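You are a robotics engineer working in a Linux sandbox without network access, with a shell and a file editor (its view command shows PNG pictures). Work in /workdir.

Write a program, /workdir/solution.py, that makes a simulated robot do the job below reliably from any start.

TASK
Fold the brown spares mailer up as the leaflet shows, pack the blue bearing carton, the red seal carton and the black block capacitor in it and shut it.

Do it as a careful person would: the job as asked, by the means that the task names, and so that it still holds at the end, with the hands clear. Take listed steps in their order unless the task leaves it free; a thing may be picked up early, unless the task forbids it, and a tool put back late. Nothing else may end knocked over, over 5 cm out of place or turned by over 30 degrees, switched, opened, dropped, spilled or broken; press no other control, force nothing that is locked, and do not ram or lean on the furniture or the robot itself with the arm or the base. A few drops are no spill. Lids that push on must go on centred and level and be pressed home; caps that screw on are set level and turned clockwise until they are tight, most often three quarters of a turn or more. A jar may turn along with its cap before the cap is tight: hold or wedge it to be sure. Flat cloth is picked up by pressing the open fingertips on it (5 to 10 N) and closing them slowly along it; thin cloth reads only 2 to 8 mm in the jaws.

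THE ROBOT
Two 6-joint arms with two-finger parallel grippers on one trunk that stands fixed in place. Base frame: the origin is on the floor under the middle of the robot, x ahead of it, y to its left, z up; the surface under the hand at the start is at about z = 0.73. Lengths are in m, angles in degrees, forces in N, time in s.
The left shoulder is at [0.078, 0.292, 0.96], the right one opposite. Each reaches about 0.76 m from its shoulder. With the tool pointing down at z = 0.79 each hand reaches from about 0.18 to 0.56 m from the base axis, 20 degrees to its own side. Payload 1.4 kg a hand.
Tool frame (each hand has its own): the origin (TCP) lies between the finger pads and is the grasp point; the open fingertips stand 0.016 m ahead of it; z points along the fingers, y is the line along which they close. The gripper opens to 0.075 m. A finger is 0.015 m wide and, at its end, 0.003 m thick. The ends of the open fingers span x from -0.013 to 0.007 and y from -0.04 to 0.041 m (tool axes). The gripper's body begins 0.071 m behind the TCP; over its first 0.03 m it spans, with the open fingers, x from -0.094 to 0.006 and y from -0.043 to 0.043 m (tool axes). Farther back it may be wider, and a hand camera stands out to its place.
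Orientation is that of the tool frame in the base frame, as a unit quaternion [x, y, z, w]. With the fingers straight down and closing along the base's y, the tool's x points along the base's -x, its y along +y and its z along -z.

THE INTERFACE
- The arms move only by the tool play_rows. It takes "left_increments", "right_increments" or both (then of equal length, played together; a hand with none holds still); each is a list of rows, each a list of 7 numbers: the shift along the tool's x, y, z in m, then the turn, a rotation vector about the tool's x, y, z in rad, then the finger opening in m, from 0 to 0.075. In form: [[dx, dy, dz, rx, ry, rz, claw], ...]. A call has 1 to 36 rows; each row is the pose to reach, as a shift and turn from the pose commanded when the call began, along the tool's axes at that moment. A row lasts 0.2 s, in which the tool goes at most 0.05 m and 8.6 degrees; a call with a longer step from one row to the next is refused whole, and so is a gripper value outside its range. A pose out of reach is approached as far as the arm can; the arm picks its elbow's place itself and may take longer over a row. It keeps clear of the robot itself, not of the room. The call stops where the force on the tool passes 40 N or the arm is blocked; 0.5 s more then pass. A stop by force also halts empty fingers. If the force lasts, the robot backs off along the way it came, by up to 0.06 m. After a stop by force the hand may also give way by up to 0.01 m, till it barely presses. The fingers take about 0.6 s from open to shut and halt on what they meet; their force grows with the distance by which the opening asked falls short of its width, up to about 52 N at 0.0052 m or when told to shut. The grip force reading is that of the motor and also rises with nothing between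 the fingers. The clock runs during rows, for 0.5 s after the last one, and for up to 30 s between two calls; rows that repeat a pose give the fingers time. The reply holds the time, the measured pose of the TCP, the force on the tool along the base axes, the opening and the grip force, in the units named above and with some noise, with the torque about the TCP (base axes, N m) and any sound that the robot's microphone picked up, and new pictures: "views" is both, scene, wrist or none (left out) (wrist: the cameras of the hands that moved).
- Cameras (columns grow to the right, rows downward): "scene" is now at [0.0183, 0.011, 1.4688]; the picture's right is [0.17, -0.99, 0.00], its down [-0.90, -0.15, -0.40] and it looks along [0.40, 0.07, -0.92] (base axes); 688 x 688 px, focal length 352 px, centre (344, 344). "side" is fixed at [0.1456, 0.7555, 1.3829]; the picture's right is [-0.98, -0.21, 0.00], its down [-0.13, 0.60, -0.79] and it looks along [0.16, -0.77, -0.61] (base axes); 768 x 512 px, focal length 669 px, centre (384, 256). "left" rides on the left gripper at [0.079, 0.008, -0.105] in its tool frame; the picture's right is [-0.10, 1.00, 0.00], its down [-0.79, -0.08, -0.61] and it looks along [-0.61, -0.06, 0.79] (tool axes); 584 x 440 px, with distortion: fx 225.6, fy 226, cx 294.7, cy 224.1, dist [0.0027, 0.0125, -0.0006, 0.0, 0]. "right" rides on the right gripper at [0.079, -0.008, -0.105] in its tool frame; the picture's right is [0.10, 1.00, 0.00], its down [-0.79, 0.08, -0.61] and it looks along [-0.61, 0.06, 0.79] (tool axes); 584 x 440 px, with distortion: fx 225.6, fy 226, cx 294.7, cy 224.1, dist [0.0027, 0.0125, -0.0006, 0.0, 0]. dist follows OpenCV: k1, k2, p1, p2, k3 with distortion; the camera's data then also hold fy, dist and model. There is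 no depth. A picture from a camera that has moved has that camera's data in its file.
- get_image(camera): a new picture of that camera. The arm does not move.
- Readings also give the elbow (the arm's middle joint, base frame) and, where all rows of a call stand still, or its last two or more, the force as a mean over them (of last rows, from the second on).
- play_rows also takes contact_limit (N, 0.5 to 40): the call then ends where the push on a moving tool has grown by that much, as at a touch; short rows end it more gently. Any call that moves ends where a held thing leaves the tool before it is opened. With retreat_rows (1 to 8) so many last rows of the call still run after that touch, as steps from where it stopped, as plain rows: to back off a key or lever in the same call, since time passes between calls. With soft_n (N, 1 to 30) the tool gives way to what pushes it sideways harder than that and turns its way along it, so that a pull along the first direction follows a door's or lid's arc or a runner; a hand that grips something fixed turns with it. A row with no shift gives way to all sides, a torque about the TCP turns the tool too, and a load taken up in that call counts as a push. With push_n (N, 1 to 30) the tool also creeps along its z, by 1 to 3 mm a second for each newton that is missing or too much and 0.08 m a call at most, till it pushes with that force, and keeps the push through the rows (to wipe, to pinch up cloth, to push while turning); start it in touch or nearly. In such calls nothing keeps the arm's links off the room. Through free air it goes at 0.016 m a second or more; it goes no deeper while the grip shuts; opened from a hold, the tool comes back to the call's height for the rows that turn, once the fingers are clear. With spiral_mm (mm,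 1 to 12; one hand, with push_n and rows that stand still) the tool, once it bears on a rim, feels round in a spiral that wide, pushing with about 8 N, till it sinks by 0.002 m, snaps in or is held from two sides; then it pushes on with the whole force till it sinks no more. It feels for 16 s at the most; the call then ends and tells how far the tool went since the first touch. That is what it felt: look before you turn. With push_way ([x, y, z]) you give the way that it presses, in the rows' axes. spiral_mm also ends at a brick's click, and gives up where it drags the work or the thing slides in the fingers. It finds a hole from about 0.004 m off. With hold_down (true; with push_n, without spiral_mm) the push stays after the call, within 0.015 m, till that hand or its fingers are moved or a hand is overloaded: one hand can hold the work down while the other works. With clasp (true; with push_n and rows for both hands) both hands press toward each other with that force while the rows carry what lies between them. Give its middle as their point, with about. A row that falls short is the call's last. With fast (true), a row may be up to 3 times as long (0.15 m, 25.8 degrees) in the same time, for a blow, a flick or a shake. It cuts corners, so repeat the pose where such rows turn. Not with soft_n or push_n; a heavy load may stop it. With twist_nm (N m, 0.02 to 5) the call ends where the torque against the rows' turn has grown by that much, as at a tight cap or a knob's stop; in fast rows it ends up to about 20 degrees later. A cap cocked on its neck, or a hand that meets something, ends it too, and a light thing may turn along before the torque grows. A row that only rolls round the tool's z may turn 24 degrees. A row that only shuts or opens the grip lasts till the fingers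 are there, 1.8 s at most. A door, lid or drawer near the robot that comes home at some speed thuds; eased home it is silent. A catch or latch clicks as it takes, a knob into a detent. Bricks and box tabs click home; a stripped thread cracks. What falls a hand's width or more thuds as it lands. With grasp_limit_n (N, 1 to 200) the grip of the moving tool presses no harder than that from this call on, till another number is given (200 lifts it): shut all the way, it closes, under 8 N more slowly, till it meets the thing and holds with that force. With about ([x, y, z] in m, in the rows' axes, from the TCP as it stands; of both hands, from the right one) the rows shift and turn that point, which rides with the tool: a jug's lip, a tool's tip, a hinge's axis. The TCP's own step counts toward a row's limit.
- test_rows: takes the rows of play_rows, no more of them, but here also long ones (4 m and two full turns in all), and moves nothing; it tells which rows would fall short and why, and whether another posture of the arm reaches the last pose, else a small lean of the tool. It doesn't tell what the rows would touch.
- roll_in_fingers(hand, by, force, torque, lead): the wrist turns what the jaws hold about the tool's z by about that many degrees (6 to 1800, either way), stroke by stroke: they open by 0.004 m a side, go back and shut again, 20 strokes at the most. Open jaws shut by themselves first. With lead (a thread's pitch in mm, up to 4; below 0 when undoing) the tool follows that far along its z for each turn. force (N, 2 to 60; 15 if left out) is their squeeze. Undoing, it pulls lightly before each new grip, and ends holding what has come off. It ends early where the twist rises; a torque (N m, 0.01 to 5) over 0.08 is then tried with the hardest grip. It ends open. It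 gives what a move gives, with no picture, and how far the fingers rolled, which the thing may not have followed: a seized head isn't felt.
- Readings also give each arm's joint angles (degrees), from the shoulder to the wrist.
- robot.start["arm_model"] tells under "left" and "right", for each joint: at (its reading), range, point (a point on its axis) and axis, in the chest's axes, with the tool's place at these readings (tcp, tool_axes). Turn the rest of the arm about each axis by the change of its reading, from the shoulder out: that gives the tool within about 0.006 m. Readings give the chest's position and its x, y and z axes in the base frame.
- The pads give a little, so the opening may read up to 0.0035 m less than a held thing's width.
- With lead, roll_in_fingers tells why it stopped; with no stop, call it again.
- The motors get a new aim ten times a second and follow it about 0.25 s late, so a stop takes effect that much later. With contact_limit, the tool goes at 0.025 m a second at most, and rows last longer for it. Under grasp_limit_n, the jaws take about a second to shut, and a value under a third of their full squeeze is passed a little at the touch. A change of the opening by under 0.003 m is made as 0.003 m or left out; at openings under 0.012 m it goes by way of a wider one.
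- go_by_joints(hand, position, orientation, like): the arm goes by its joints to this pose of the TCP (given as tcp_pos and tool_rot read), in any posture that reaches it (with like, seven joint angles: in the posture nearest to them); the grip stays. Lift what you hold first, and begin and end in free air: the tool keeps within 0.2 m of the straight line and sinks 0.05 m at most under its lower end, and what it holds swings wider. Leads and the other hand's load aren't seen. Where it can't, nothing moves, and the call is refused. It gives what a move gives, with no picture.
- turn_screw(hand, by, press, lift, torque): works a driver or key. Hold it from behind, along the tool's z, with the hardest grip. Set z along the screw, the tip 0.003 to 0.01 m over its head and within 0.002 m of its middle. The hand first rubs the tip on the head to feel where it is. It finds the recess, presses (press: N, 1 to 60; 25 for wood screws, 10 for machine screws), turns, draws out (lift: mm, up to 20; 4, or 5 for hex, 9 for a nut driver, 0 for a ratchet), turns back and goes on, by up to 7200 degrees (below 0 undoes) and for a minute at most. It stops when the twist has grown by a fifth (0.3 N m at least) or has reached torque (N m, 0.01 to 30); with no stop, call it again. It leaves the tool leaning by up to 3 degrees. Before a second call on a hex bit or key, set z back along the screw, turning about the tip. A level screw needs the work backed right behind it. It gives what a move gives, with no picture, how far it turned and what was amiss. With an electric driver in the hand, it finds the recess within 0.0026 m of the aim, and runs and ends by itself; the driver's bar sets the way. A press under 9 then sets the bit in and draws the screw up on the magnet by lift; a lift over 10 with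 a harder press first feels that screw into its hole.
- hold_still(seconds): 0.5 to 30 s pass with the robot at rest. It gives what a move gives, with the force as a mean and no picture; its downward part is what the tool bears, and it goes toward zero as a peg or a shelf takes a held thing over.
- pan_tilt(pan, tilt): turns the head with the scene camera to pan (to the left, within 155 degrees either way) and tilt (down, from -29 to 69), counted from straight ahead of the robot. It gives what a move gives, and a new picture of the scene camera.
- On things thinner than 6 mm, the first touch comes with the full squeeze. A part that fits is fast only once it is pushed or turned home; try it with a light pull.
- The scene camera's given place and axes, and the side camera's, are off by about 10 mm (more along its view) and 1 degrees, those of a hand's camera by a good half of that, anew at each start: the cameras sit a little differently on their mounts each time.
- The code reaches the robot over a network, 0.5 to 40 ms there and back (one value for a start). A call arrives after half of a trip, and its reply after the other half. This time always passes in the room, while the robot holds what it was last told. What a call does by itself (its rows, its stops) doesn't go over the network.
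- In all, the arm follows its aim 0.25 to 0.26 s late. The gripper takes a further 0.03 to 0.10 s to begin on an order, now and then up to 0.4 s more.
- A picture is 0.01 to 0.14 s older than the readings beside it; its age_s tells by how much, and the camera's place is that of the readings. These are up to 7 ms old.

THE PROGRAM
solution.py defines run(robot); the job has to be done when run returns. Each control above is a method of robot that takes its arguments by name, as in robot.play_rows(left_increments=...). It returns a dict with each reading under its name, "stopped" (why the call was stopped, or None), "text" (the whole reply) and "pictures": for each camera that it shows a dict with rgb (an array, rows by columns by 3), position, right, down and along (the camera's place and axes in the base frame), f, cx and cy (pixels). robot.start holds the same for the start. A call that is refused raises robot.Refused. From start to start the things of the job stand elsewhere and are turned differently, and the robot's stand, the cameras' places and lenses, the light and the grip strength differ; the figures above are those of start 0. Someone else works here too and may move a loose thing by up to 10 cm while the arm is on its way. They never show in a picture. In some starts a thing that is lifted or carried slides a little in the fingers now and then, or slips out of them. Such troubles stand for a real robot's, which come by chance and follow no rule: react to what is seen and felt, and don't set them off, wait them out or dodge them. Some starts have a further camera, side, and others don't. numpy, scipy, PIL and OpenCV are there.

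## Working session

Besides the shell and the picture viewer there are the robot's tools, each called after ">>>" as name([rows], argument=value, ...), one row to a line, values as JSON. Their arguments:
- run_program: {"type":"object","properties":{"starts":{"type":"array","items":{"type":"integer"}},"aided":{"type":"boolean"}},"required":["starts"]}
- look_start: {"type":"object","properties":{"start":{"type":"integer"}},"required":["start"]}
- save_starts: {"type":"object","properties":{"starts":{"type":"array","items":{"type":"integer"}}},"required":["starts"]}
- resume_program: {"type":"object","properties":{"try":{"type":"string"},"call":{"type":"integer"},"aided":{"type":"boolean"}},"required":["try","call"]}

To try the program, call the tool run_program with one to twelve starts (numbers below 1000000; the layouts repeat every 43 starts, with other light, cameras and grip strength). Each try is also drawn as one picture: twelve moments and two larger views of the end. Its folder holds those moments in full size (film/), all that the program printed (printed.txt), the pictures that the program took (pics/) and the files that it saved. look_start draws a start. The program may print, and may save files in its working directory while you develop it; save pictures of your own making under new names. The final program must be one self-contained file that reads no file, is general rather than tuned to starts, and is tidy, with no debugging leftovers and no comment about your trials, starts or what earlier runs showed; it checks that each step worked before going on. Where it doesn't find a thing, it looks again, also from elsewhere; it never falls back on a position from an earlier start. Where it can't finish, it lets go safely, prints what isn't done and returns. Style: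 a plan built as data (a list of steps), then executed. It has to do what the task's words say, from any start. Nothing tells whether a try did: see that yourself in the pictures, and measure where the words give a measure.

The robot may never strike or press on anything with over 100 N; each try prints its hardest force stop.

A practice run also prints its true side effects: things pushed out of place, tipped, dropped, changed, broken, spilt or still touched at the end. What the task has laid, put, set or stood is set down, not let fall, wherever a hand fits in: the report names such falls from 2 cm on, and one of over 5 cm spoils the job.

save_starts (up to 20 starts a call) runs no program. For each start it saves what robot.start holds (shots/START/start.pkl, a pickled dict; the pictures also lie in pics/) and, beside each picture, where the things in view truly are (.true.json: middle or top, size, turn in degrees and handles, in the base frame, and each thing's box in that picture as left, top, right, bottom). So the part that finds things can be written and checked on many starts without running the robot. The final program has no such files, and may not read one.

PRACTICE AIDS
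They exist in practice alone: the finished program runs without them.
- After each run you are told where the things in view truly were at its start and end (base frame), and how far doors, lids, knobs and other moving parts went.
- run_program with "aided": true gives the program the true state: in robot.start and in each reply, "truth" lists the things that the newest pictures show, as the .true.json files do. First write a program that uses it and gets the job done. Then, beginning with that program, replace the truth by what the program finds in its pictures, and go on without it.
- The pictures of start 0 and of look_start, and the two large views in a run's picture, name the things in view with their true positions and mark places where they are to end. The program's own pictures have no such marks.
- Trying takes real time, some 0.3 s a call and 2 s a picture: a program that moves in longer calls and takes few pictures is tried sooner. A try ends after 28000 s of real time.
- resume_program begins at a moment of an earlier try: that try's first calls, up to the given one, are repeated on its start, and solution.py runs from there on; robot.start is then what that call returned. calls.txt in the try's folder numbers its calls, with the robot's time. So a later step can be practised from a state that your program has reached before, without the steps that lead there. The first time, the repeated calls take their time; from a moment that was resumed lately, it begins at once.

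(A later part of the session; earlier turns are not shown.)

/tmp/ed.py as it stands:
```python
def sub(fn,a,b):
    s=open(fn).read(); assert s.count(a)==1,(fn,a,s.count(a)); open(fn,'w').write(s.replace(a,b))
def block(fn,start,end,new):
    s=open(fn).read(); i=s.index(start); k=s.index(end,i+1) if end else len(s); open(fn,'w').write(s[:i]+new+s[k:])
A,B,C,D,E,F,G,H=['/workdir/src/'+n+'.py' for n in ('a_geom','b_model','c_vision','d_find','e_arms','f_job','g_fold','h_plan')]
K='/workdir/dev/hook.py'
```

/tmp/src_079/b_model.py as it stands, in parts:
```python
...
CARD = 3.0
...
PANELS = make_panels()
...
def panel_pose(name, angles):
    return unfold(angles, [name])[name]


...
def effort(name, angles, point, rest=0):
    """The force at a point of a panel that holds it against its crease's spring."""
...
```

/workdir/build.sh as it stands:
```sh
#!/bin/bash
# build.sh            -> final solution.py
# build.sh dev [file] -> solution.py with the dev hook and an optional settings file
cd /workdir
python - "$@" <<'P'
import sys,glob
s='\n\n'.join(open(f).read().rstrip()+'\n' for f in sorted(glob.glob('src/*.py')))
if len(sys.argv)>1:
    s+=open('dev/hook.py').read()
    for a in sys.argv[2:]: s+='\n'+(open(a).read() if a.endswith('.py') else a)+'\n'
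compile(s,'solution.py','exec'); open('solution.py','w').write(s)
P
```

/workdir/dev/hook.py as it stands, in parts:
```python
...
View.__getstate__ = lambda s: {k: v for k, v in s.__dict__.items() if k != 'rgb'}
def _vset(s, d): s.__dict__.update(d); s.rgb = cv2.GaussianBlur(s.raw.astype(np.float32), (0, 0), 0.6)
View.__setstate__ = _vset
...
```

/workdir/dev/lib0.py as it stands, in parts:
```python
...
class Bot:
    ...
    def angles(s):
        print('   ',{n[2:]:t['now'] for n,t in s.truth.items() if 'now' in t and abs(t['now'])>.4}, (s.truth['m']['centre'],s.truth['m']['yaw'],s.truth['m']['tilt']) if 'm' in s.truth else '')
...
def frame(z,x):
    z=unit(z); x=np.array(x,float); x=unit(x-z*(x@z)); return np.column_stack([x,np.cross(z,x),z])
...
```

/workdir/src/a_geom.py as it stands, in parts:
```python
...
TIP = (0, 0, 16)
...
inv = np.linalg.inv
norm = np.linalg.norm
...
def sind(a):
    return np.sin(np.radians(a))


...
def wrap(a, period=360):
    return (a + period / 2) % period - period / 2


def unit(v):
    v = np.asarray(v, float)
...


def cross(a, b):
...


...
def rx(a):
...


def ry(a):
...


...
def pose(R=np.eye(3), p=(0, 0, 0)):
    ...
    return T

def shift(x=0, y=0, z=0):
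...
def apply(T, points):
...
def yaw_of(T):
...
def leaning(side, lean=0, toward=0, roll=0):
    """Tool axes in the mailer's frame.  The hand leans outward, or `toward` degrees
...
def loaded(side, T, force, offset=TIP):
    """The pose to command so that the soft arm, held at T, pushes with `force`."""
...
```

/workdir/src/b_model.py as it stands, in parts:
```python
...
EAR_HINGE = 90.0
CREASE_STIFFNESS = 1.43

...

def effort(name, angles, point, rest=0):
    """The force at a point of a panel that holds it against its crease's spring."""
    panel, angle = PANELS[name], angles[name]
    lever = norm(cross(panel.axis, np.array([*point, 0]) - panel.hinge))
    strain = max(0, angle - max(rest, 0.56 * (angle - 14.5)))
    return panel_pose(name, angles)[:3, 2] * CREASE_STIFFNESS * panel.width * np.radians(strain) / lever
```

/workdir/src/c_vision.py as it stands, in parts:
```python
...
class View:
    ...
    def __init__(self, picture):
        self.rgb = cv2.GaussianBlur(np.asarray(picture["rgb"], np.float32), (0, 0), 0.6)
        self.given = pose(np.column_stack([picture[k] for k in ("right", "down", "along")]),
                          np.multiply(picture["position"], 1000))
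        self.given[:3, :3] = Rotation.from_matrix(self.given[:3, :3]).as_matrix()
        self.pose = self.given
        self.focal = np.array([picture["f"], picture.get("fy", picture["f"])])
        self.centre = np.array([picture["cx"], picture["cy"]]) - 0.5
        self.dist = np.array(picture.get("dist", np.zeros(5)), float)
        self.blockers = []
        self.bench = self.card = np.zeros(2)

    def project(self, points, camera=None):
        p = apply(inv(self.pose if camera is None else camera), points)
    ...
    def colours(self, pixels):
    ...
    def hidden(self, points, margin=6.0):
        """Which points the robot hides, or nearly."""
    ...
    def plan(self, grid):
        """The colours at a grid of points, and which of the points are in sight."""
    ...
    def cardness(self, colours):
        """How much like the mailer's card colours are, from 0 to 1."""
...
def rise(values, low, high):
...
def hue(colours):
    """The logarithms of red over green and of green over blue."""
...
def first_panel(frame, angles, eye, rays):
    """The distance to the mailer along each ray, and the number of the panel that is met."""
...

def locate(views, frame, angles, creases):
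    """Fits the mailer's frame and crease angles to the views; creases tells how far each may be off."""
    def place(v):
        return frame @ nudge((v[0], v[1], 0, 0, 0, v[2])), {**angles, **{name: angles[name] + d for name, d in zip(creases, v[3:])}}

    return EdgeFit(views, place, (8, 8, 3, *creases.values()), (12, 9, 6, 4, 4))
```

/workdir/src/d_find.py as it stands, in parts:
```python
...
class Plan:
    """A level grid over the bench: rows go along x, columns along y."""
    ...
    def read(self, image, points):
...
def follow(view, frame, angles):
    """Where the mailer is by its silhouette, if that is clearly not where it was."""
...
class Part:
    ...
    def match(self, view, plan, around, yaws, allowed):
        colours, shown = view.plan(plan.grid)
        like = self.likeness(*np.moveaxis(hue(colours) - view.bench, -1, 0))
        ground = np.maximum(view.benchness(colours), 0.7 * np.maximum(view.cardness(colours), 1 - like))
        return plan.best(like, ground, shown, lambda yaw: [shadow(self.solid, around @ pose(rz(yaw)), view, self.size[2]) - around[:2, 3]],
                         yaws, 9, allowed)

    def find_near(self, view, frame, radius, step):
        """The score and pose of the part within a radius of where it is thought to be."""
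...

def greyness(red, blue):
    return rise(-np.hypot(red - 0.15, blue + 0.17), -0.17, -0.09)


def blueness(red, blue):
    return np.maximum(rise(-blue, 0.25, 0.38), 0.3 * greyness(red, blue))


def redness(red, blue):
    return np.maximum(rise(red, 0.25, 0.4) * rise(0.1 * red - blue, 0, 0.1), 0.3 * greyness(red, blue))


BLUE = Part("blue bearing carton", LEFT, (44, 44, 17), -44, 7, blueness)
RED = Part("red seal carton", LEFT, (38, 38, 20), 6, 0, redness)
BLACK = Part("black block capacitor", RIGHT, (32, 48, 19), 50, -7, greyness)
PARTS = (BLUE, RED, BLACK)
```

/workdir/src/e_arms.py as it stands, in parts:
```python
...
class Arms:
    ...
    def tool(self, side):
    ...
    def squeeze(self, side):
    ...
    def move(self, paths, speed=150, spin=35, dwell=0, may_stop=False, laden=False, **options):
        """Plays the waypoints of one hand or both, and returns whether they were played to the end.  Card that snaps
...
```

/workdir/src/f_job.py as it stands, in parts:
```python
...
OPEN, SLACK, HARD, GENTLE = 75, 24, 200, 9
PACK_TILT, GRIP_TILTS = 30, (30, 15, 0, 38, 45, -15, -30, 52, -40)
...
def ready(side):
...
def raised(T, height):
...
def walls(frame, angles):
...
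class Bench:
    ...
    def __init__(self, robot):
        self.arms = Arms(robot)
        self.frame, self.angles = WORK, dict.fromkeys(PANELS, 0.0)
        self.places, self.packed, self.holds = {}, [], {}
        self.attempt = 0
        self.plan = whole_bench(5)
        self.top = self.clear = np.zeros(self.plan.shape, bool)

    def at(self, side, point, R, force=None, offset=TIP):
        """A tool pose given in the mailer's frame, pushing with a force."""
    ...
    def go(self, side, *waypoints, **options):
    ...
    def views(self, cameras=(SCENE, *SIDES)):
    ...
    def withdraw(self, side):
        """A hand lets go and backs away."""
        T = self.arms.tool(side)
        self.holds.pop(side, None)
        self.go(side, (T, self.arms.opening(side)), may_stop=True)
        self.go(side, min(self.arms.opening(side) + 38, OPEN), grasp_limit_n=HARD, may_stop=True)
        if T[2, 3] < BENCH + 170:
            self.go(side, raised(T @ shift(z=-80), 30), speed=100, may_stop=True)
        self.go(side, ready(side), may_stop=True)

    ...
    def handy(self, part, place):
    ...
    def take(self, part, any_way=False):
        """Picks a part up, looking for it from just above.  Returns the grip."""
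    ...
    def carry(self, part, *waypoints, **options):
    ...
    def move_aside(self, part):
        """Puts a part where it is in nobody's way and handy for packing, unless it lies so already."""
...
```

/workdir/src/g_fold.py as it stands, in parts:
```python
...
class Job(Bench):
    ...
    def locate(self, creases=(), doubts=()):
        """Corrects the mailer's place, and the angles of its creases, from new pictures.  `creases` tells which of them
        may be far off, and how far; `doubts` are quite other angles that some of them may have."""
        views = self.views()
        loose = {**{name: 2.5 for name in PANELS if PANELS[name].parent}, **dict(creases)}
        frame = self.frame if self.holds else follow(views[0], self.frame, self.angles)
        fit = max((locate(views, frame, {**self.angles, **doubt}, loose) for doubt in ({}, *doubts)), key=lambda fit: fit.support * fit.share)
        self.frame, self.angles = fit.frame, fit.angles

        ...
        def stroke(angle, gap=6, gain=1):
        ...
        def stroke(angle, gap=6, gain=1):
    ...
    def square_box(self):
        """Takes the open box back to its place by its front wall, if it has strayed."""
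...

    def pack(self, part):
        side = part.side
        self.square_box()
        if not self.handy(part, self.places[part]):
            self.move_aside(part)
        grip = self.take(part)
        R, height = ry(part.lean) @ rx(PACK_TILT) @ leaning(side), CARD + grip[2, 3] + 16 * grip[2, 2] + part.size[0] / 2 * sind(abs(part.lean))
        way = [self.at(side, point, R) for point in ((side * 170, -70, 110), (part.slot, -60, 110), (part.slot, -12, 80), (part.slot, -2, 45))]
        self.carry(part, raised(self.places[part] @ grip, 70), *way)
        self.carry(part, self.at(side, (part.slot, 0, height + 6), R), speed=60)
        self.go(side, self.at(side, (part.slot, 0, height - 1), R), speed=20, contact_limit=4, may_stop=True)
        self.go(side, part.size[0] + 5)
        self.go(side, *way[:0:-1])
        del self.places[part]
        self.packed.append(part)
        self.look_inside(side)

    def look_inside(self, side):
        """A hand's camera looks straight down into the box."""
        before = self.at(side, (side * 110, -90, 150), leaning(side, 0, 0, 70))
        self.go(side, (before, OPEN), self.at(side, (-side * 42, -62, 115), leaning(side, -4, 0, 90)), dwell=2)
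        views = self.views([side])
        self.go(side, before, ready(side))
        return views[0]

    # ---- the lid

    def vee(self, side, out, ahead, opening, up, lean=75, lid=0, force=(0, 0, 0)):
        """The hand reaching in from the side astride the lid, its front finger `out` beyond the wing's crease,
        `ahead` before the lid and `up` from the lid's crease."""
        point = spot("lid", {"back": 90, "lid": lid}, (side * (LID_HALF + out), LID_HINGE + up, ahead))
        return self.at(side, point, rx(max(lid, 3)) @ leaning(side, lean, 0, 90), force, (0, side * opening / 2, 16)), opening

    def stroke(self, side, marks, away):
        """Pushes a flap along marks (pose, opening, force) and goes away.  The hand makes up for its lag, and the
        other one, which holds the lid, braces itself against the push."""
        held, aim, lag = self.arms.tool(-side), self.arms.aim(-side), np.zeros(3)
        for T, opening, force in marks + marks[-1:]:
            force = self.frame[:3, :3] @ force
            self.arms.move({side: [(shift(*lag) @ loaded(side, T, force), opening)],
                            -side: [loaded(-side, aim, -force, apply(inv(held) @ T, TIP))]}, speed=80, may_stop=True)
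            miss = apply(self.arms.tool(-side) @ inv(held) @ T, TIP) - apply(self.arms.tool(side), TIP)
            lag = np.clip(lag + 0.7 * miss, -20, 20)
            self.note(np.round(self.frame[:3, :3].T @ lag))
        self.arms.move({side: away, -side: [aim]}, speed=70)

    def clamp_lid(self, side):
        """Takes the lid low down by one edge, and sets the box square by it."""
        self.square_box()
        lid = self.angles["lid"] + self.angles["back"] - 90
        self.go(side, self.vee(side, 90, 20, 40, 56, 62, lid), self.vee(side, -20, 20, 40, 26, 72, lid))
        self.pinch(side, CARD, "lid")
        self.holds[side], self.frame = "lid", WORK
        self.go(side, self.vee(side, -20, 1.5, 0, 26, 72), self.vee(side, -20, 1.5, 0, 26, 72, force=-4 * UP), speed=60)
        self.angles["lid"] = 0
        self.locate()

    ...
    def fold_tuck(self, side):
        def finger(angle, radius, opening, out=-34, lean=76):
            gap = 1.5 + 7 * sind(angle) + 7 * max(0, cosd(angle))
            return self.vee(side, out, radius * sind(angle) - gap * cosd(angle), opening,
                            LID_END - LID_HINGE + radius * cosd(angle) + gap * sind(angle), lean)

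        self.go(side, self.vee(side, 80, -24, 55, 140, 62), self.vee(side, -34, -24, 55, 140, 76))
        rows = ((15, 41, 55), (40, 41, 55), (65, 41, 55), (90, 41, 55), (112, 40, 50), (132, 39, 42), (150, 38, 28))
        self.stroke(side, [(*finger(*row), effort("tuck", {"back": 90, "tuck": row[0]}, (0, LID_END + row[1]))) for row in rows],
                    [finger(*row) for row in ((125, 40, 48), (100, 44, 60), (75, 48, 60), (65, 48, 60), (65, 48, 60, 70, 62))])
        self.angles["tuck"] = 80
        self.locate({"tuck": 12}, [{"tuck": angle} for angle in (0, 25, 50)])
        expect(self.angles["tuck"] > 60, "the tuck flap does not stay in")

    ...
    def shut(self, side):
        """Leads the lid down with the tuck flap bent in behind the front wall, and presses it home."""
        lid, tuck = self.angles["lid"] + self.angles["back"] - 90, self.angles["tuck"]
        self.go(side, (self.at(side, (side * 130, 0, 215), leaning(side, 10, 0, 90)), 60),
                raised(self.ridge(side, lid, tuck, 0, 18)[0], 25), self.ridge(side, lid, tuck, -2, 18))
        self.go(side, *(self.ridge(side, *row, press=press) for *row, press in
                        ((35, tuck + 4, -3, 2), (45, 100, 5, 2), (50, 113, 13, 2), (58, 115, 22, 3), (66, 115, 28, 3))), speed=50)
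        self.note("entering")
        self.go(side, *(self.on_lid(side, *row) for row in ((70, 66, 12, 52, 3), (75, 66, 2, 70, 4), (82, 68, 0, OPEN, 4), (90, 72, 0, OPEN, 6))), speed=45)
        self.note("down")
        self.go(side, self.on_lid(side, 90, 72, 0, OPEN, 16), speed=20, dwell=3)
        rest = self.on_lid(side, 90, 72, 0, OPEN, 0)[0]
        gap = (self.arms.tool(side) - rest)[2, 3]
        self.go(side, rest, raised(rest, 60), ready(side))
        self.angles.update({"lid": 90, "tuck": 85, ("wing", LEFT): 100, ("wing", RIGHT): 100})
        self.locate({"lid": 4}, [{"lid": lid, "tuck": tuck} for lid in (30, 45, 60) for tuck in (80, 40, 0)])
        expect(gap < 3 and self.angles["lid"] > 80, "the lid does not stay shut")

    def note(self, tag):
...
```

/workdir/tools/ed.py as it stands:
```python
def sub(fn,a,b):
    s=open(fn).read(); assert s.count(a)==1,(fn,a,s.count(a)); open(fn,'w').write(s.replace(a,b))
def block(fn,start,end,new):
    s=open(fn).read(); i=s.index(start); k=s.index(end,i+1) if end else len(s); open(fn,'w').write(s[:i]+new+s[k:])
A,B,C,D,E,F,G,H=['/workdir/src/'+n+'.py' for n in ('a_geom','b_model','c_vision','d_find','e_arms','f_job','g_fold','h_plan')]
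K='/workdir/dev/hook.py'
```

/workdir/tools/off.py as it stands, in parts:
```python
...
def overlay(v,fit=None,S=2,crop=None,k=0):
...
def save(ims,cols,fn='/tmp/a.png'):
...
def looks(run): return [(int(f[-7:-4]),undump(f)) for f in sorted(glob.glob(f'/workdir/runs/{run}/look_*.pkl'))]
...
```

```bash
cd /workdir && cat > /tmp/e.py <<'E'
exec(open('/workdir/tools/ed.py').read())
block(B,'def effort','@@END@@','') if False else None
s=open(B).read(); i=s.index('def effort'); s=s[:i]+'''def effort(name, angles, point):
    """The force at a point of a panel that bends its crease on, at first elastically and then for good."""
    panel, angle = PANELS[name], angles[name]
    lever = norm(cross(panel.axis, np.array([*point, 0]) - panel.hinge))
    return panel_pose(name, angles)[:3, 2] * panel.width * np.interp(angle, *CREASE_MOMENTS) / lever
'''; s=s.replace('CREASE_STIFFNESS = 1.43','CREASE_MOMENTS = ((0, 14.5, 90, 175), (0, 1.05, 1.2, 2.1))'); open(B,'w').write(s)
block(G,'    def stroke(self, side, marks','    def clamp_lid','''    def stroke(self, side, marks, away):
        """Pushes a flap along marks (pose, opening, force) and goes away.  The hand makes up for its lag, and the
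        other one, which holds the lid, braces itself against the push."""
        held, aim, lag = self.arms.tool(-side), self.arms.aim(-side), np.zeros(3)
        for T, opening, force in marks + marks[-1:]:
            force = self.frame[:3, :3] @ force * (1 + 0.2 * self.attempt)
            for _ in range(3):
                self.arms.move({side: [(shift(*lag) @ loaded(side, T, force), opening)],
                                -side: [loaded(-side, aim, -force, apply(inv(held) @ T, TIP))]}, speed=80, may_stop=True)
                miss = apply(self.arms.tool(-side) @ inv(held) @ T, TIP) - apply(self.arms.tool(side), TIP)
                lag = np.clip(lag + 0.7 * miss, -30, 30)
                self.note(np.round(self.frame[:3, :3].T @ lag))
                if miss @ unit(force) < 4:
                    break
        self.arms.move({side: away, -side: [aim]}, speed=70)

''')
sub(G,'''self.go(side, self.vee(side, 80, -24, 55, 140, 62), self.vee(side, -34, -24, 55, 140, 76))
        rows = ((15, 41, 55), (40, 41, 55), (65, 41, 55), (90, 41, 55), (112, 40, 50), (132, 39, 42), (150, 38, 28))''','''self.go(side, self.vee(side, 80, -24, 55, 143, 62), self.vee(side, -34, -24, 55, 143, 76))
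        rows = ((12, 44, 55), (28, 44, 55), (46, 43, 55), (68, 42, 55), (90, 41, 55), (112, 40, 50), (132, 39, 42), (150, 38, 28))''')
E
python /tmp/e.py; grep -n "effort(" src/*.py | cut -c1-120; ./build.sh dev "NOTES=lambda i: i in (23,28)" "VERBOSE=lambda i: True" "RESUME=('085_start12',22)" "RETRY=lambda i:False"
```

```text
src/b_model.py:78:def effort(name, angles, point):
src/g_fold.py:149:            return self.at(side, spot(name, angles, (*point, -gap)), hand(angle), gain * effort(name, 
src/g_fold.py:165:            return self.at(side, spot(name, angles, (*point, -gap)), R, gain * effort(name, angles, po
src/g_fold.py:403:        self.stroke(side, [(*finger(*row), effort("tuck", {"back": 90, "tuck": row[0]}, (0, LID_END + 
src/g_fold.py:416:                    effort(name, {"back": 90, name: angle}, (side * (LID_HALF + radius), 170)))
```

>>> resume_program(try="085_start12", call=371, aided=true)

```text
start 12: the program ran to its end; ended at 586 s after 83 calls; force stops 0; side effects: none; picture: runs/087_start12/film.png
truly, at the start (base frame, m): brown spares mailer middle [0.318, -0.105, 0.731], turned -105.0 degrees; blue bearing carton middle [0.243, 0.119, 0.738], turned 60.0 degrees; brown spares mailer inside top [0.322, -0.106, 0.733], turned -105.0 degrees; red seal carton middle [0.56, 0.214, 0.74], turned -97.0 degrees; black block capacitor middle [0.472, -0.365, 0.739], turned 151.0 degrees; brown spares mailer right outer wall middle [0.285, -0.226, 0.731], turned to -0.0 degrees (shut 90.0, open 0.0); brown spares mailer right back ear middle [0.367, -0.235, 0.731], turned to 0.0 degrees (shut 90.0, open 0.0); brown spares mailer right wall top middle [0.276, -0.259, 0.731], turned to -0.0 degrees (shut 90.0, open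 0.0); brown spares mailer right inner wall middle [0.267, -0.292, 0.731], turned to -0.0 degrees (shut 90.0, open 0.0); brown spares mailer right front ear middle [0.21, -0.192, 0.731], turned to -0.0 degrees (shut 90.0, open 0.0); brown spares mailer back wall middle [0.398, -0.127, 0.731], turned to -0.0 degrees (shut 90.0, open 0.0); brown spares mailer right lid wing middle [0.449, -0.25, 0.731], turned to 0.0 degrees (shut 90.0, open 0.0); brown spares mailer left front ear middle [0.269, 0.025, 0.731], turned to -0.0 degrees (shut 90.0, open 0.0); brown spares mailer front wall middle [0.238, -0.083, 0.731], turned to 0.0 degrees (shut 90.0, open 0.0); brown spares mailer left wall top middle [0.36, 0.049, 0.731], turned to -0.0 degrees (shut 90.0, open 0.0); brown spares mailer left inner wall middle [0.369, 0.082, 0.731], turned to -0.0 degrees (shut 90.0, open 0.0)
truly, at the end (base frame, m): brown spares mailer middle [0.384, -0.015, 0.731], turned -89.0 degrees; blue bearing carton middle [0.383, 0.029, 0.741], turned 3.0 degrees; brown spares mailer left wall top middle [0.381, 0.075, 0.795], turned to 80.5 degrees (shut 90.0, open 0.0); brown spares mailer right wall top middle [0.386, -0.105, 0.795], turned to 80.1 degrees (shut 90.0, open 0.0); brown spares mailer left outer wall middle [0.381, 0.078, 0.763], turned to 89.6 degrees (shut 90.0, open 0.0); brown spares mailer left inner wall middle [0.382, 0.071, 0.765], turned to 98.8 degrees (shut 90.0, open 0.0); brown spares mailer left lid wing middle [0.383, 0.061, 0.77], turned to 103.2 degrees (shut 90.0, open 0.0); large former block middle [0.32, 0.44, 0.736], turned -8.0 degrees; brown spares mailer right outer wall middle [0.386, -0.109, 0.763], turned to 89.6 degrees (shut 90.0, open 0.0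); brown spares mailer right inner wall middle [0.386, -0.102, 0.765], turned to 99.2 degrees (shut 90.0, open 0.0); brown spares mailer right lid wing middle [0.387, -0.094, 0.769], turned to 99.1 degrees (shut 90.0, open 0.0); brown spares mailer lid middle [0.384, -0.015, 0.792], turned to 91.4 degrees (shut 90.0, open 0.0); brown spares mailer front wall middle [0.332, -0.017, 0.763], turned to 89.2 degrees (shut 90.0, open 0.0); brown spares mailer tuck flap middle [0.335, -0.016, 0.762], turned to 88.2 degrees (shut 90.0, open 0.0); steel clamp collar middle [0.445, 0.455, 0.735], turned -90.0 degrees; brown spares mailer back wall middle [0.434, -0.014, 0.763], turned to 91.2 degrees (shut 90.0, open 0.0)
truly, parts that move: brown spares mailer right outer wall turns from 90 (shut) to 0 (open) degrees: -0 at the start, -0 to 89.6 on the way, 89.6 at the end; brown spares mailer right back ear turns from 90 (shut) to 0 (open) degrees: 0 at the start, 0 to 0 on the way, 0 at the end; brown spares mailer right wall top turns from 90 (shut) to 0 (open) degrees: -0 at the start, -0 to 80.1 on the way, 80.1 at the end; brown spares mailer right inner wall turns from 90 (shut) to 0 (open) degrees: -0 at the start, -0 to 99.3 on the way, 99.2 at the end; brown spares mailer right front ear turns from 90 (shut) to 0 (open) degrees: -0 at the start, -0 to 89.5 on the way, 89.5 at the end; brown spares mailer back wall turns from 90 (shut) to 0 (open) degrees: -0 at the start, -0 to 91.2 on the way, 91.2 at the end; brown spares mailer right lid wing turns from 90 (shut) to 0 (open) degrees: 0 at the start, -0.3 to 172 on the way, 99.1 at the end; brown spares mailer left front ear turns from 90 (shut) to 0 (open) degrees: -0 at the start, -0 to -0 on the way, -0 at the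 end
22 [371] hold the lid: 392,4,-90/394,-15,-93 tL91/80 tR94/80
   [383] [0. 6. 1.]: tuck3 t1 l56.0[-2,0,0] r2.0[-1,-1,5]
   [385] [1. 6. 3.]: t1 l56.0[-1,3,1] r2.0[-1,-2,5]
   [387] [1. 2. 3.]: tuck11 t1 l55.7[-2,5,4] r2.3[2,-4,4]
   [389] [ 2. -2.  3.]:  l55.7[-1,6,3] r2.3[1,-4,4]
   [391] [ 1. -8.  1.]: tuck28  l55.7[-3,3,7] r2.3[4,-3,4]
   [393] [  1. -12.   0.]: tuck33  l55.7[0,5,6] r2.3[3,-4,3]
   [395] [  1. -14.  -1.]: tuck75  l55.7[-1,4,7] r2.3[4,-2,1]
   [397] [  0. -14.   2.]: tuck113  l50.2[0,-1,6] r2.3[1,1,0]
   [399] [  1. -16.   5.]: tuck137  l41.5[0,-2,4] r2.0[-1,1,-1]
   [401] [  0. -18.   7.]: tuck154  l29.0[-2,-4,5] r2.0[2,4,1]
   [403] [  1. -20.   8.]:  l29.0[1,-1,1] r2.0[1,3,2]
23 [380] fold the tuck flap: 388,3,-90/391,-16,-93 tuck82/81 tL91/80 tR95/80
24 [407] fold the left wing: 
25 [418] let the lid go: 
26 [420] fold the right wing: 
27 [431] crease the lid: 391,4,-89/392,-16,-92 lid16/13 tuck82/81 wL103/104 tL93/80 wR99/99 tR93/80
   [439] STOP stopped in row 12 (left hand): the held thing left the tool; the commanded pose is now the measured 
   [441] entering: lid72 tuck114  l41.5[1,-1,3] r45.2[0,0,0]
   [443] down: lid90 tuck90  l74.8[0,3,4] r45.2[0,0,-1]
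28 [437-451] FAIL 381,5,-86/384,-15,-89 front97/89 lid54/91 tuck2/88 wL97/103 tL93/80 tR93/80 :: the lid does not stay shut
```

```bash
cd /workdir && cat > /tmp/t.py <<'E'
exec(open('/workdir/tools/off.py').read())
def cover(views, frame, angles):
    total=0
    for view in views:
        pixels = np.mgrid[3:view.rgb.shape[1]:5, 3:view.rgb.shape[0]:5].reshape(2, -1).T
        eye, rays = view.pose[:3, 3], view.rays(pixels)
        m=first_panel(frame, angles, eye, rays)[0] < np.inf
        if m.any():
            total+=((view.cardness(view.colours(pixels[m])) - 0.5) * ~view.hidden(eye + rays[m] * norm(frame[:3, 3] - eye))).sum()
    return total
ims=[]
for run in ('087_start12','085_start12','085_start0','085_start29','084_start5'):
    n,d=[(n,d) for n,d in looks(run) if d['step']=='shut the lid' and d['caller']=='locate'][0]; V=d['views']
    loose = {**{k: 2.5 for k in PANELS if PANELS[k].parent}, 'lid':4}
    fr=follow(V[0],d['frame'],d['angles'])
    print(run,n,{k[2:]:t['now'] for k,t in d['truth'].items() if k in('m lid','m tuck flap')})
    for a in [{}]+[{"lid": lid, "tuck": tuck} for lid in (45, 60) for tuck in (80, 0)]:
        f=locate(V,fr,{**d['angles'],**a},loose)
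        print('  ',list(a.values()),np.round(f.frame[:2,3]),{k:round(f.angles[k]) for k in('front','back','lid','tuck')},round(f.support),round(f.share,2),[round(cover([v],f.frame,f.angles)) for v in V])
        if run.endswith('12') and a in ({},{'lid':60,'tuck':0}):
          for k,v in enumerate(V):
            c=v.project(apply(f.frame,[(0,0,30)]))[0]; r=(70,150,150)[k]; S=(2.3,1.07,1.07)[k]
            ims.append(overlay(v,f,S,(max(c[0]-r,0),max(c[1]-r,0),c[0]+r,c[1]+r),k))
save(ims,6)
E
python /tmp/t.py
```

```text
087_start12 448 {'tuck flap': 88.2, 'lid': 91.4}
   [] [381.   4.] {'front': 95, 'back': 92, 'lid': 84, 'tuck': 87} 237 0.39 [83, 194, 213]
   [45, 80] [381.   3.] {'front': 98, 'back': 93, 'lid': 38, 'tuck': 82} 257 0.39 [83, 137, 141]
   [45, 0] [381.   4.] {'front': 99, 'back': 93, 'lid': 44, 'tuck': 5} 241 0.37 [83, 160, 181]
   [60, 80] [381.   3.] {'front': 96, 'back': 92, 'lid': 51, 'tuck': 98} 235 0.36 [83, 161, 177]
   [60, 0] [381.   5.] {'front': 97, 'back': 93, 'lid': 54, 'tuck': 2} 261 0.42 [83, 159, 185]
085_start12 437 {'tuck flap': -21.0}
   [] [370.   2.] {'front': 89, 'back': 92, 'lid': 96, 'tuck': 85} 214 0.4 [34, 151, 140]
   [45, 80] [370.   2.] {'front': 90, 'back': 93, 'lid': 41, 'tuck': 81} 239 0.4 [34, 161, 155]
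   [45, 0] [370.   2.] {'front': 89, 'back': 94, 'lid': 39, 'tuck': -12} 280 0.44 [34, 186, 197]
   [60, 80] [370.   2.] {'front': 90, 'back': 93, 'lid': 42, 'tuck': 81} 251 0.42 [34, 159, 150]
   [60, 0] [370.   2.] {'front': 90, 'back': 93, 'lid': 47, 'tuck': 6} 243 0.38 [34, 162, 159]
085_start0 457 {}
   [] [376.  -1.] {'front': 91, 'back': 92, 'lid': 93, 'tuck': 84} 268 0.5 [92, 208, 213]
   [45, 80] [376.  -2.] {'front': 90, 'back': 92, 'lid': 46, 'tuck': 83} 215 0.37 [93, 154, 171]
   [45, 0] [376.  -4.] {'front': 91, 'back': 92, 'lid': 48, 'tuck': -2} 233 0.38 [93, 172, 188]
   [60, 80] [376.  -2.] {'front': 92, 'back': 92, 'lid': 58, 'tuck': 86} 202 0.3 [92, 172, 187]
   [60, 0] [376.  -3.] {'front': 90, 'back': 92, 'lid': 57, 'tuck': 4} 216 0.39 [93, 168, 185]
085_start29 403 {}
   [] [385.   4.] {'front': 90, 'back': 92, 'lid': 92, 'tuck': 85} 327 0.56 [70, 205, 235]
   [45, 80] [384.   3.] {'front': 90, 'back': 92, 'lid': 43, 'tuck': 81} 267 0.43 [69, 151, 187]
   [45, 0] [384.   3.] {'front': 90, 'back': 92, 'lid': 43, 'tuck': -2} 274 0.43 [69, 171, 186]
   [60, 80] [385.   3.] {'front': 95, 'back': 92, 'lid': 54, 'tuck': 90} 230 0.36 [69, 166, 198]
   [60, 0] [385.   4.] {'front': 90, 'back': 93, 'lid': 57, 'tuck': 5} 280 0.48 [69, 169, 203]
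084_start5 427 {'lid': 91.3, 'tuck flap': 88.3}
   [] [377.   5.] {'front': 95, 'back': 92, 'lid': 81, 'tuck': 88} 252 0.44 [106, 203, 208]
   [45, 80] [378.   7.] {'front': 98, 'back': 93, 'lid': 41, 'tuck': 80} 253 0.42 [106, 148, 161]
   [45, 0] [378.   6.] {'front': 100, 'back': 93, 'lid': 42, 'tuck': -2} 254 0.4 [106, 169, 172]
   [60, 80] [378.   7.] {'front': 97, 'back': 93, 'lid': 51, 'tuck': 97} 244 0.38 [106, 170, 174]
   [60, 0] [378.   7.] {'front': 99, 'back': 94, 'lid': 53, 'tuck': -3} 278 0.44 [105, 169, 184]
```

View /tmp/a.png

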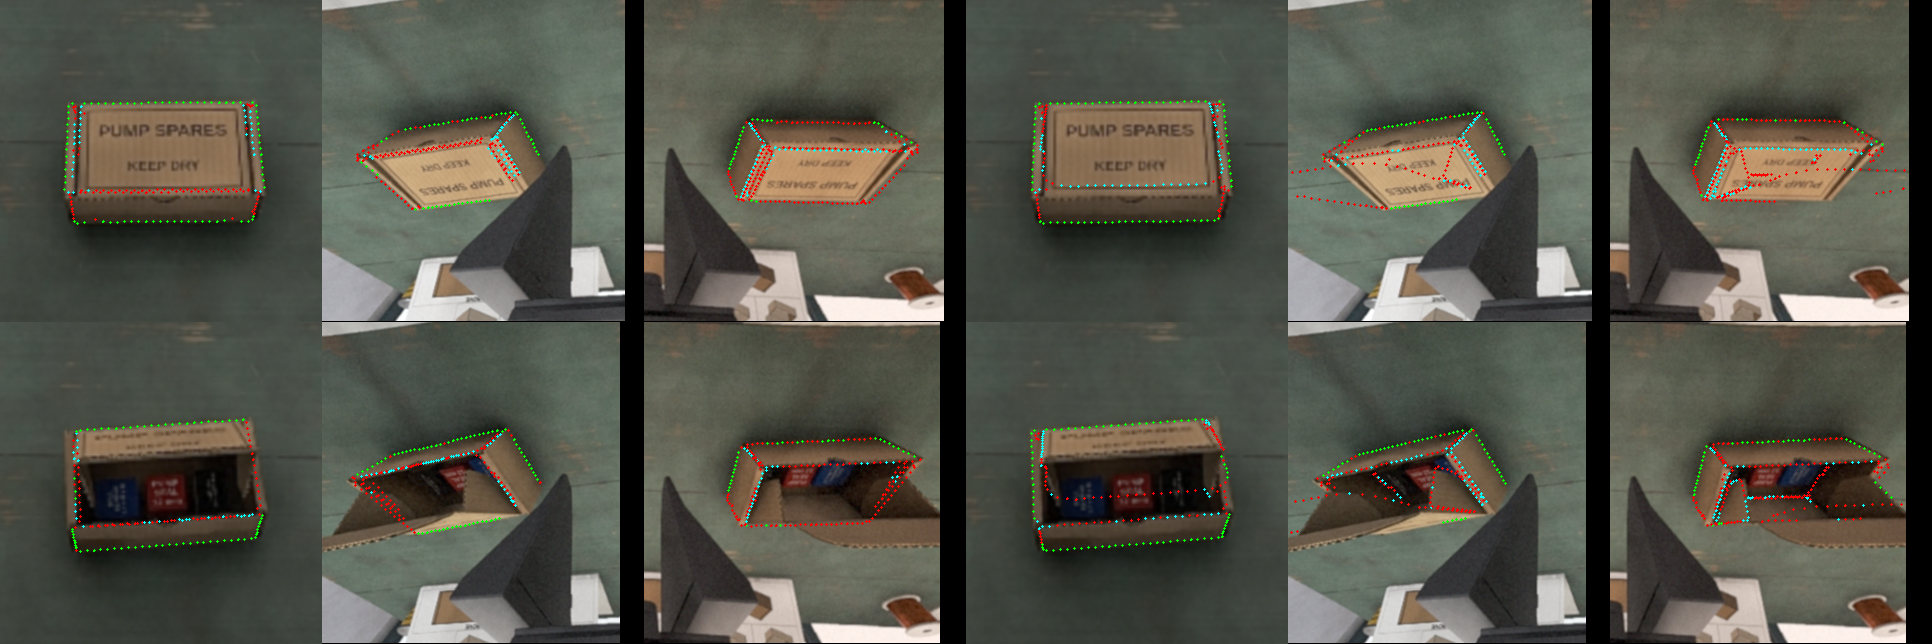

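```bash
cd /workdir && cat > /tmp/e.py <<'E'
exec(open('/workdir/tools/ed.py').read())
sub(C,'def locate(views','''def cover(view, frame, angles):
    """How well the mailer's silhouette covers what looks like card, and nothing else."""
    pixels = np.mgrid[3:view.rgb.shape[1]:5, 3:view.rgb.shape[0]:5].reshape(2, -1).T
    eye, rays = view.pose[:3, 3], view.rays(pixels)
    far = first_panel(frame, angles, eye, rays)[0]
    inside = np.isfinite(far)
    return (view.cardness(view.colours(pixels)) - 0.5)[inside] @ ~view.hidden(eye + rays[inside] * far[inside, None])


def locate(views''')
sub(G,'''        fit = max((locate(views, frame, {**self.angles, **doubt}, loose) for doubt in ({}, *doubts)), key=lambda fit: fit.support * fit.share)
''','''        fits = [locate(views, frame, {**self.angles, **doubt}, loose) for doubt in ({}, *doubts)]
        fit = max(fits, key=lambda fit: doubts and sum(cover(view, fit.frame, fit.angles) for view in views))
''')
sub(G,'self.angles["lid"] > 80, "the lid does','self.angles["lid"] > 72, "the lid does')
E
python /tmp/e.py; cat > /tmp/t.py <<'E'
exec(open('/workdir/tools/off.py').read())
for run in ('087_start12','085_start12','085_start0','085_start29','084_start5'):
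  for step,cre,D in (('fold the tuck flap',{'tuck':12},[{"tuck": a} for a in (0,25,50)]),('shut the lid',{'lid':4},[{"lid": lid, "tuck": tuck} for lid in (30,45, 60) for tuck in (80,40, 0)])):
    n,d=[(n,d) for n,d in looks(run) if d['step']==step and d['caller']=='locate'][0]; V=d['views']
    loose = {**{k: 2.5 for k in PANELS if PANELS[k].parent}, **cre}
    fr=follow(V[0],d['frame'],d['angles']) if step[0]=='s' else d['frame']; t=time.time()
    F=[locate(V,fr,{**d['angles'],**a},loose) for a in [{}]+D]; S=[sum(cover(v,f.frame,f.angles) for v in V) for f in F]; f=F[np.argmax(S)]
    print(run,step,{k[2:]:t['now'] for k,t in d['truth'].items() if k in('m lid','m tuck flap')},{k:round(f.angles[k]) for k in('lid','tuck')},np.round(S).astype(int),round(time.time()-t,1))
ims=[]
for run in ('085_start12','085_start0','085_start29'):
    for n,d in looks(run):
        if d['caller']=='look_inside': ims.append(overlay(d['views'][0],None,1,(92,0,492,280)))
save(ims,3)
E
python /tmp/t.py
```

```text
087_start12 fold the tuck flap {'tuck flap': 80.7, 'lid': 3.7} {'lid': 3, 'tuck': 82} [1125 1078 1098 1114] 1.7
087_start12 shut the lid {'tuck flap': 88.2, 'lid': 91.4} {'lid': 84, 'tuck': 87} [490 289 311 101 361 379 424 421 402 427] 3.8
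085_start12 fold the tuck flap {'lid': 2.4, 'tuck flap': 0.7} {'lid': 2, 'tuck': 0} [1147 1272 1270 1195] 1.7
085_start12 shut the lid {'tuck flap': -21.0} {'lid': 39, 'tuck': -12} [325 344 369 282 350 373 417 343 345 355] 3.2
085_start0 fold the tuck flap {'tuck flap': 79.9, 'lid': 3.6} {'lid': 2, 'tuck': 83} [1045 1013 1035 1023] 1.2
085_start0 shut the lid {} {'lid': 93, 'tuck': 84} [513 328 337 422 417 415 453 451 418 445] 3.4
085_start29 fold the tuck flap {'lid': 2.2, 'tuck flap': 80.4} {'lid': 2, 'tuck': 81} [1117 1065 1075 1120] 1.2
085_start29 shut the lid {} {'lid': 92, 'tuck': 85} [509 308 314  74 407 419 426 433 427 441] 3.1
084_start5 fold the tuck flap {'lid': 1.5, 'tuck flap': 81.1} {'lid': 2, 'tuck': 82} [961 928 942 953] 1.5
084_start5 shut the lid {'lid': 91.3, 'tuck flap': 88.3} {'lid': 81, 'tuck': 88} [517 314 323 107 415 408 448 450 429 458] 3.3
```

View /tmp/a.png

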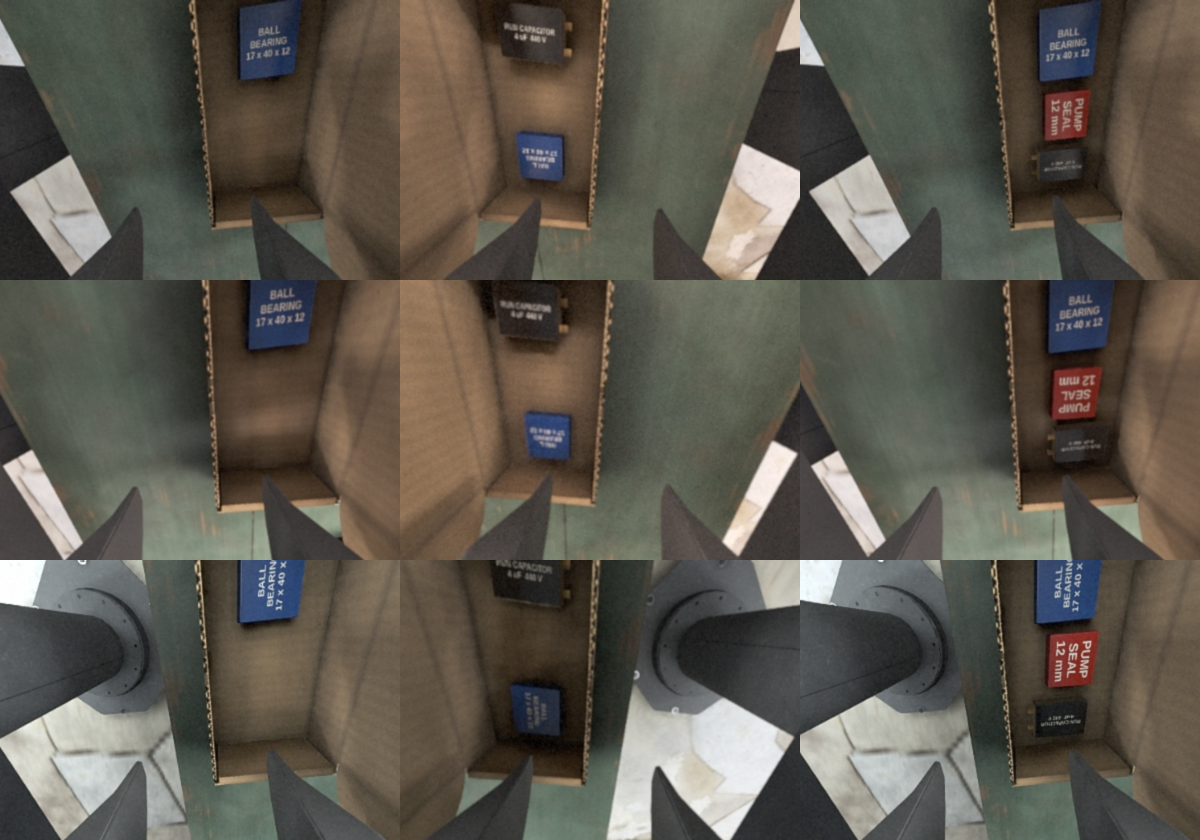

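```bash
cd /workdir && cat > /tmp/t.py <<'E'
exec(open('/workdir/tools/off.py').read())
for run in ('085_start12','085_start0','085_start29'):
    for n,d in looks(run):
        if d['caller']=='look_inside':
            v=d['views'][0]; fr=d['frame']; v.blockers+=[(s,T) for s,T,_ in walls(fr,d['angles'])]; o=[]
            for p in PARTS:
                sc,T=p.find_near(v,fr,70,2); L=inv(fr)@T
                c=v.colours(v.project(apply(fr,[(p.slot+a,b,20) for a in (-10,10) for b in (-14,14)]))); c=np.median(c,0)
                o.append(f'{p.name[:3]} {sc:.2f} {L[0,3]:.0f},{L[1,3]:.0f},{wrap(yaw_of(L),p.period):.0f} {np.round(100*(hue(c)-v.bench)).astype(int)}{c[1]:.0f}')
            c=np.median(v.colours(v.project(apply(fr,[(a,b,3) for a in range(-60,61,10) for b in (-40,38)]))),0)
            print(run[4:],n,' | '.join(o),'floor',np.round(100*(hue(c)-v.bench)).astype(int),round(c[1]),'card',np.round(100*(v.card-v.bench)).astype(int))
E
python /tmp/t.py
```

```text
start12 336 blu 0.51 -42,3,1 [-12 -52]31 | red -0.10 3,-60,-4 [40 18]37 | bla -0.08 5,-64,16 [36 24]33 floor [39 14] 30 card [36 19]
start12 353 blu 0.57 -44,1,1 [-34 -80]40 | red -0.10 39,-57,1 [36 15]69 | bla 0.23 54,-1,-84 [23 -8]21 floor [34 15] 47 card [36 19]
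start12 370 blu 0.51 -42,1,1 [-16 -63]31 | red 0.36 8,2,-4 [82  0]39 | bla 0.39 58,-1,-79 [ 16 -11]22 floor [34 23] 28 card [36 19]
start0 360 blu 0.45 -44,4,0 [-13 -63]28 | red -0.11 38,-58,0 [39 17]38 | bla -0.01 38,-58,10 [40 17]42 floor [37 16] 30 card [33 17]
start0 377 blu 0.63 -44,4,0 [-37 -86]37 | red -0.11 24,-58,0 [35 15]70 | bla -0.02 46,6,-55 [36  8]18 floor [34 13] 39 card [34 18]
start0 394 blu 0.50 -44,4,0 [-19 -71]26 | red 0.39 10,4,-5 [126  -8]19 | bla -0.04 32,-62,20 [38 22]25 floor [40 19] 26 card [33 17]
start29 301 blu 0.28 -42,-3,1 [-27 -74]46 | red -0.16 49,-49,6 [41 15]68 | bla -0.13 -23,-52,-4 [40 15]55 floor [37 13] 48 card [34 18]
start29 319 blu 0.40 -42,-2,1 [ -9 -59]18 | red -0.20 -32,-42,1 [48 26]27 | bla -0.11 36,-2,46 [16 -4]15 floor [38 24] 22 card [36 18]
start29 336 blu 0.31 -44,-2,0 [-29 -74]40 | red 0.44 4,2,-5 [85 -6]57 | bla 0.24 54,-2,-10 [ 18 -10]12 floor [36 15] 37 card [34 18]
```

```bash
cd /workdir && cat > /tmp/e.py <<'E'
exec(open('/workdir/tools/ed.py').read())
sub(C,'''        self.bench = self.card = np.zeros(2)
''','''        self.bench = self.card = np.zeros(2)
        self.floor = 0
''')
sub(D,'''        like = self.likeness(*np.moveaxis(hue(colours) - view.bench, -1, 0))
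''','''        like = self.likeness(*np.moveaxis(hue(colours) - view.bench, -1, 0), rise(view.floor / (colours[..., 0] + 1), 1.4, 1.9))
''')
block(D,'def greyness','BLUE = Part','''def blackness(red, blue, dark):
    return np.maximum(rise(-np.hypot(red - 0.15, blue + 0.17), -0.17, -0.09), dark)


def blueness(red, blue, dark):
    return np.maximum(rise(-blue, 0.25, 0.38), 0.3 * blackness(red, blue, dark))


def redness(red, blue, dark):
    return np.maximum(rise(red, 0.25, 0.4) * rise(0.1 * red - blue, 0, 0.1), 0.3 * blackness(red, blue, dark))


''')
sub(D,'-7, greyness)','-7, blackness)')
sub(K,"def _vset(s, d): s.__dict__.update(d);","def _vset(s, d): s.floor = 0; s.__dict__.update(d);")
E
python /tmp/e.py; cat > /tmp/t.py <<'E'
exec(open('/workdir/tools/off.py').read())
ims=[]
for run in ('085_start12','085_start0','085_start29'):
    for n,d in looks(run):
        if d['caller']=='look_inside':
            v=d['views'][0]; fr=d['frame']; v.blockers+=[(s,T) for s,T,_ in walls(fr,d['angles'])]; o=[]
            G=apply(fr,np.mgrid[-84:85:2,-48:49:2,3:4].reshape(3,-1).T).reshape(85,49,3); c,sh=v.plan(G)
            v.floor=np.median(c[sh&(v.cardness(c)>.5)][:,0])
            for p in PARTS:
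                sc,T=p.find_near(v,fr,70,2); L=inv(fr)@T
                o.append(f'{p.name[:3]} {sc:.2f} {L[0,3]:.0f},{L[1,3]:.0f},{wrap(yaw_of(L),p.period):.0f}')
            print(run[4:],n,' | '.join(o),round(v.floor))
            P=Plan(*[(x-100,x+100) for x in fr[:2,3]],1,19); c,sh=v.plan(P.grid); like=blackness(*np.moveaxis(hue(c)-v.bench,-1,0), rise(v.floor / (c[..., 0] + 1), 1.4, 1.9))
            ims.append(np.vstack([((c[::-1,::-1]/255)**.6*255)[40:160],np.dstack([like*255*sh,like*255*sh,np.where(sh,like*255,90)])[::-1,::-1][40:160]]).astype('uint8'))
save(ims,9)
E
python /tmp/t.py
```

```text
start12 336 blu 0.52 -42,1,1 | red 0.05 1,-70,-44 | bla 0.45 -3,-68,56 42
start12 353 blu 0.55 -44,1,1 | red -0.02 -11,-58,1 | bla 0.55 48,3,11 64
start12 370 blu 0.50 -42,1,1 | red 0.36 8,2,-4 | bla 0.49 56,5,1 28
start0 360 blu 0.42 -42,4,0 | red 0.04 -7,-68,-45 | bla 0.51 -36,2,5 51
start0 377 blu 0.61 -44,4,0 | red 0.09 0,-70,-45 | bla 0.65 -16,-68,-55 77
start0 394 blu 0.46 -44,4,0 | red 0.37 10,4,-5 | bla 0.23 -36,-4,-85 36
start29 301 blu 0.30 -40,-3,1 | red -0.05 49,-49,1 | bla 0.38 29,-64,46 67
start29 319 blu 0.37 -40,-2,1 | red -0.13 -32,-6,16 | bla 0.35 -38,4,81 32
start29 336 blu 0.32 -42,-2,0 | red 0.42 4,2,-5 | bla 0.59 52,-4,0 39
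```

View /tmp/a.png

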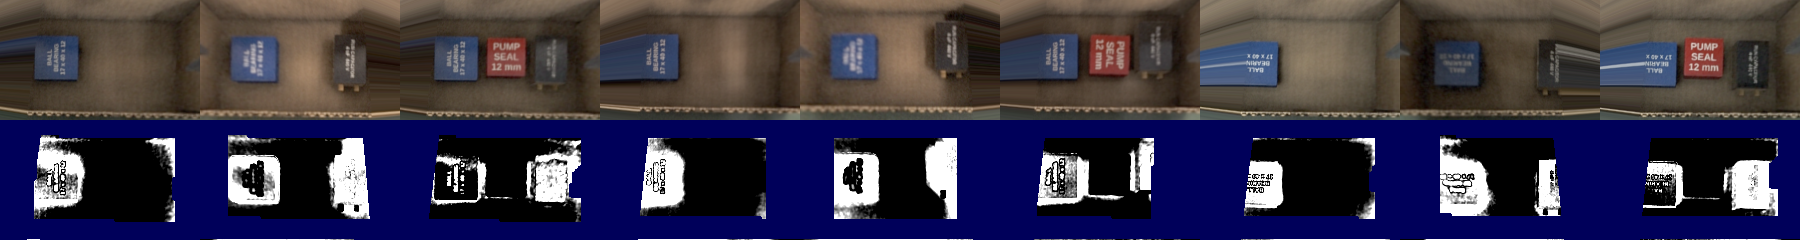

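```bash
cd /workdir && cat > /tmp/e.py <<'E'
exec(open('/workdir/tools/ed.py').read())
sub(C,'''        self.floor = 0
''','')
sub(D,''', rise(view.floor / (colours[..., 0] + 1), 1.4, 1.9))''',')')
block(D,'def blackness','BLUE = Part','''def greyness(red, blue):
    return rise(-np.hypot(red - 0.15, blue + 0.17), -0.17, -0.09)


def blueness(red, blue):
    return np.maximum(rise(-blue, 0.25, 0.38), 0.3 * greyness(red, blue))


def redness(red, blue):
    return np.maximum(rise(red, 0.25, 0.4) * rise(0.1 * red - blue, 0, 0.1), 0.3 * greyness(red, blue))


''')
sub(D,'-7, blackness)','-7, greyness)')
block(G,'    def pack(self','    # ---- the lid','''    def put_in(self, part):
        """Sets a part down on the box's floor, which the hand feels while it still holds the part."""
        side = part.side
        if not self.handy(part, self.places[part]):
            self.move_aside(part)
        grip = self.take(part)
        R, height = ry(part.lean) @ rx(PACK_TILT) @ leaning(side), CARD + grip[2, 3] + 16 * grip[2, 2] + part.size[0] / 2 * sind(abs(part.lean))
        way = [self.at(side, point, R) for point in ((side * 170, -70, 110), (part.slot, -60, 110), (part.slot, -12, 80), (part.slot, -2, 45))]
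        self.carry(part, raised(self.places[part] @ grip, 70), *way)
        self.carry(part, self.at(side, (part.slot, 0, height + 6), R), speed=60)
        self.go(side, self.at(side, (part.slot, 0, height - 1), R), speed=20, contact_limit=4, may_stop=True)
        self.go(side, part.size[0] + 5)
        self.go(side, *way[::-1], ready(side))

    def lies_inside(self, part):
        """Whether a hand's camera, looking straight down, sees a part in the box."""
        side = part.side
        before = self.at(side, (side * 110, -90, 150), leaning(side, 0, 0, 70))
        self.go(side, (before, OPEN), self.at(side, (-side * 15, -62, 115), leaning(side, -4, 0, 90)), dwell=2)
        view, = self.views([side])
        self.go(side, before, ready(side))
        view.blockers += [(solid, T) for solid, T, _ in walls(self.frame, self.angles)]
        score, place = part.find_near(view, self.frame, 70, 2)
        return score > 0.15 and (np.abs((inv(self.frame) @ place)[:2, 3]) < (72, 38)).all()

    def pack(self, part):
        self.square_box()
        if not (self.attempt and self.lies_inside(part)):
            self.put_in(part)
        del self.places[part]

''')
sub(F,'self.places, self.packed, self.holds = {}, [], {}','self.places, self.holds = {}, {}')
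sub(F,'''        self.go(side, min(self.arms.opening(side) + 38, OPEN), grasp_limit_n=HARD, may_stop=True)
''','''        if self.arms.squeeze(side) > 3 or self.arms.opening(side) < 15:
            self.go(side, min(self.arms.opening(side) + 38, OPEN), grasp_limit_n=HARD, may_stop=True)
''')
E
python /tmp/e.py; grep -n "packed" src/*.py; ./build.sh dev "NOTES=lambda i: i in (7,15,28)" "VERBOSE=lambda i: i in (7,15,17,21,27,28)"
```

```text
src/f_job.py:203:        first.  To be packed, it must be taken squarely across its first size with the hand at the packing tilt."""
src/h_plan.py:63:    print("Not done: " + "; ".join(undone) if undone else "The mailer is folded, packed and shut.")
```

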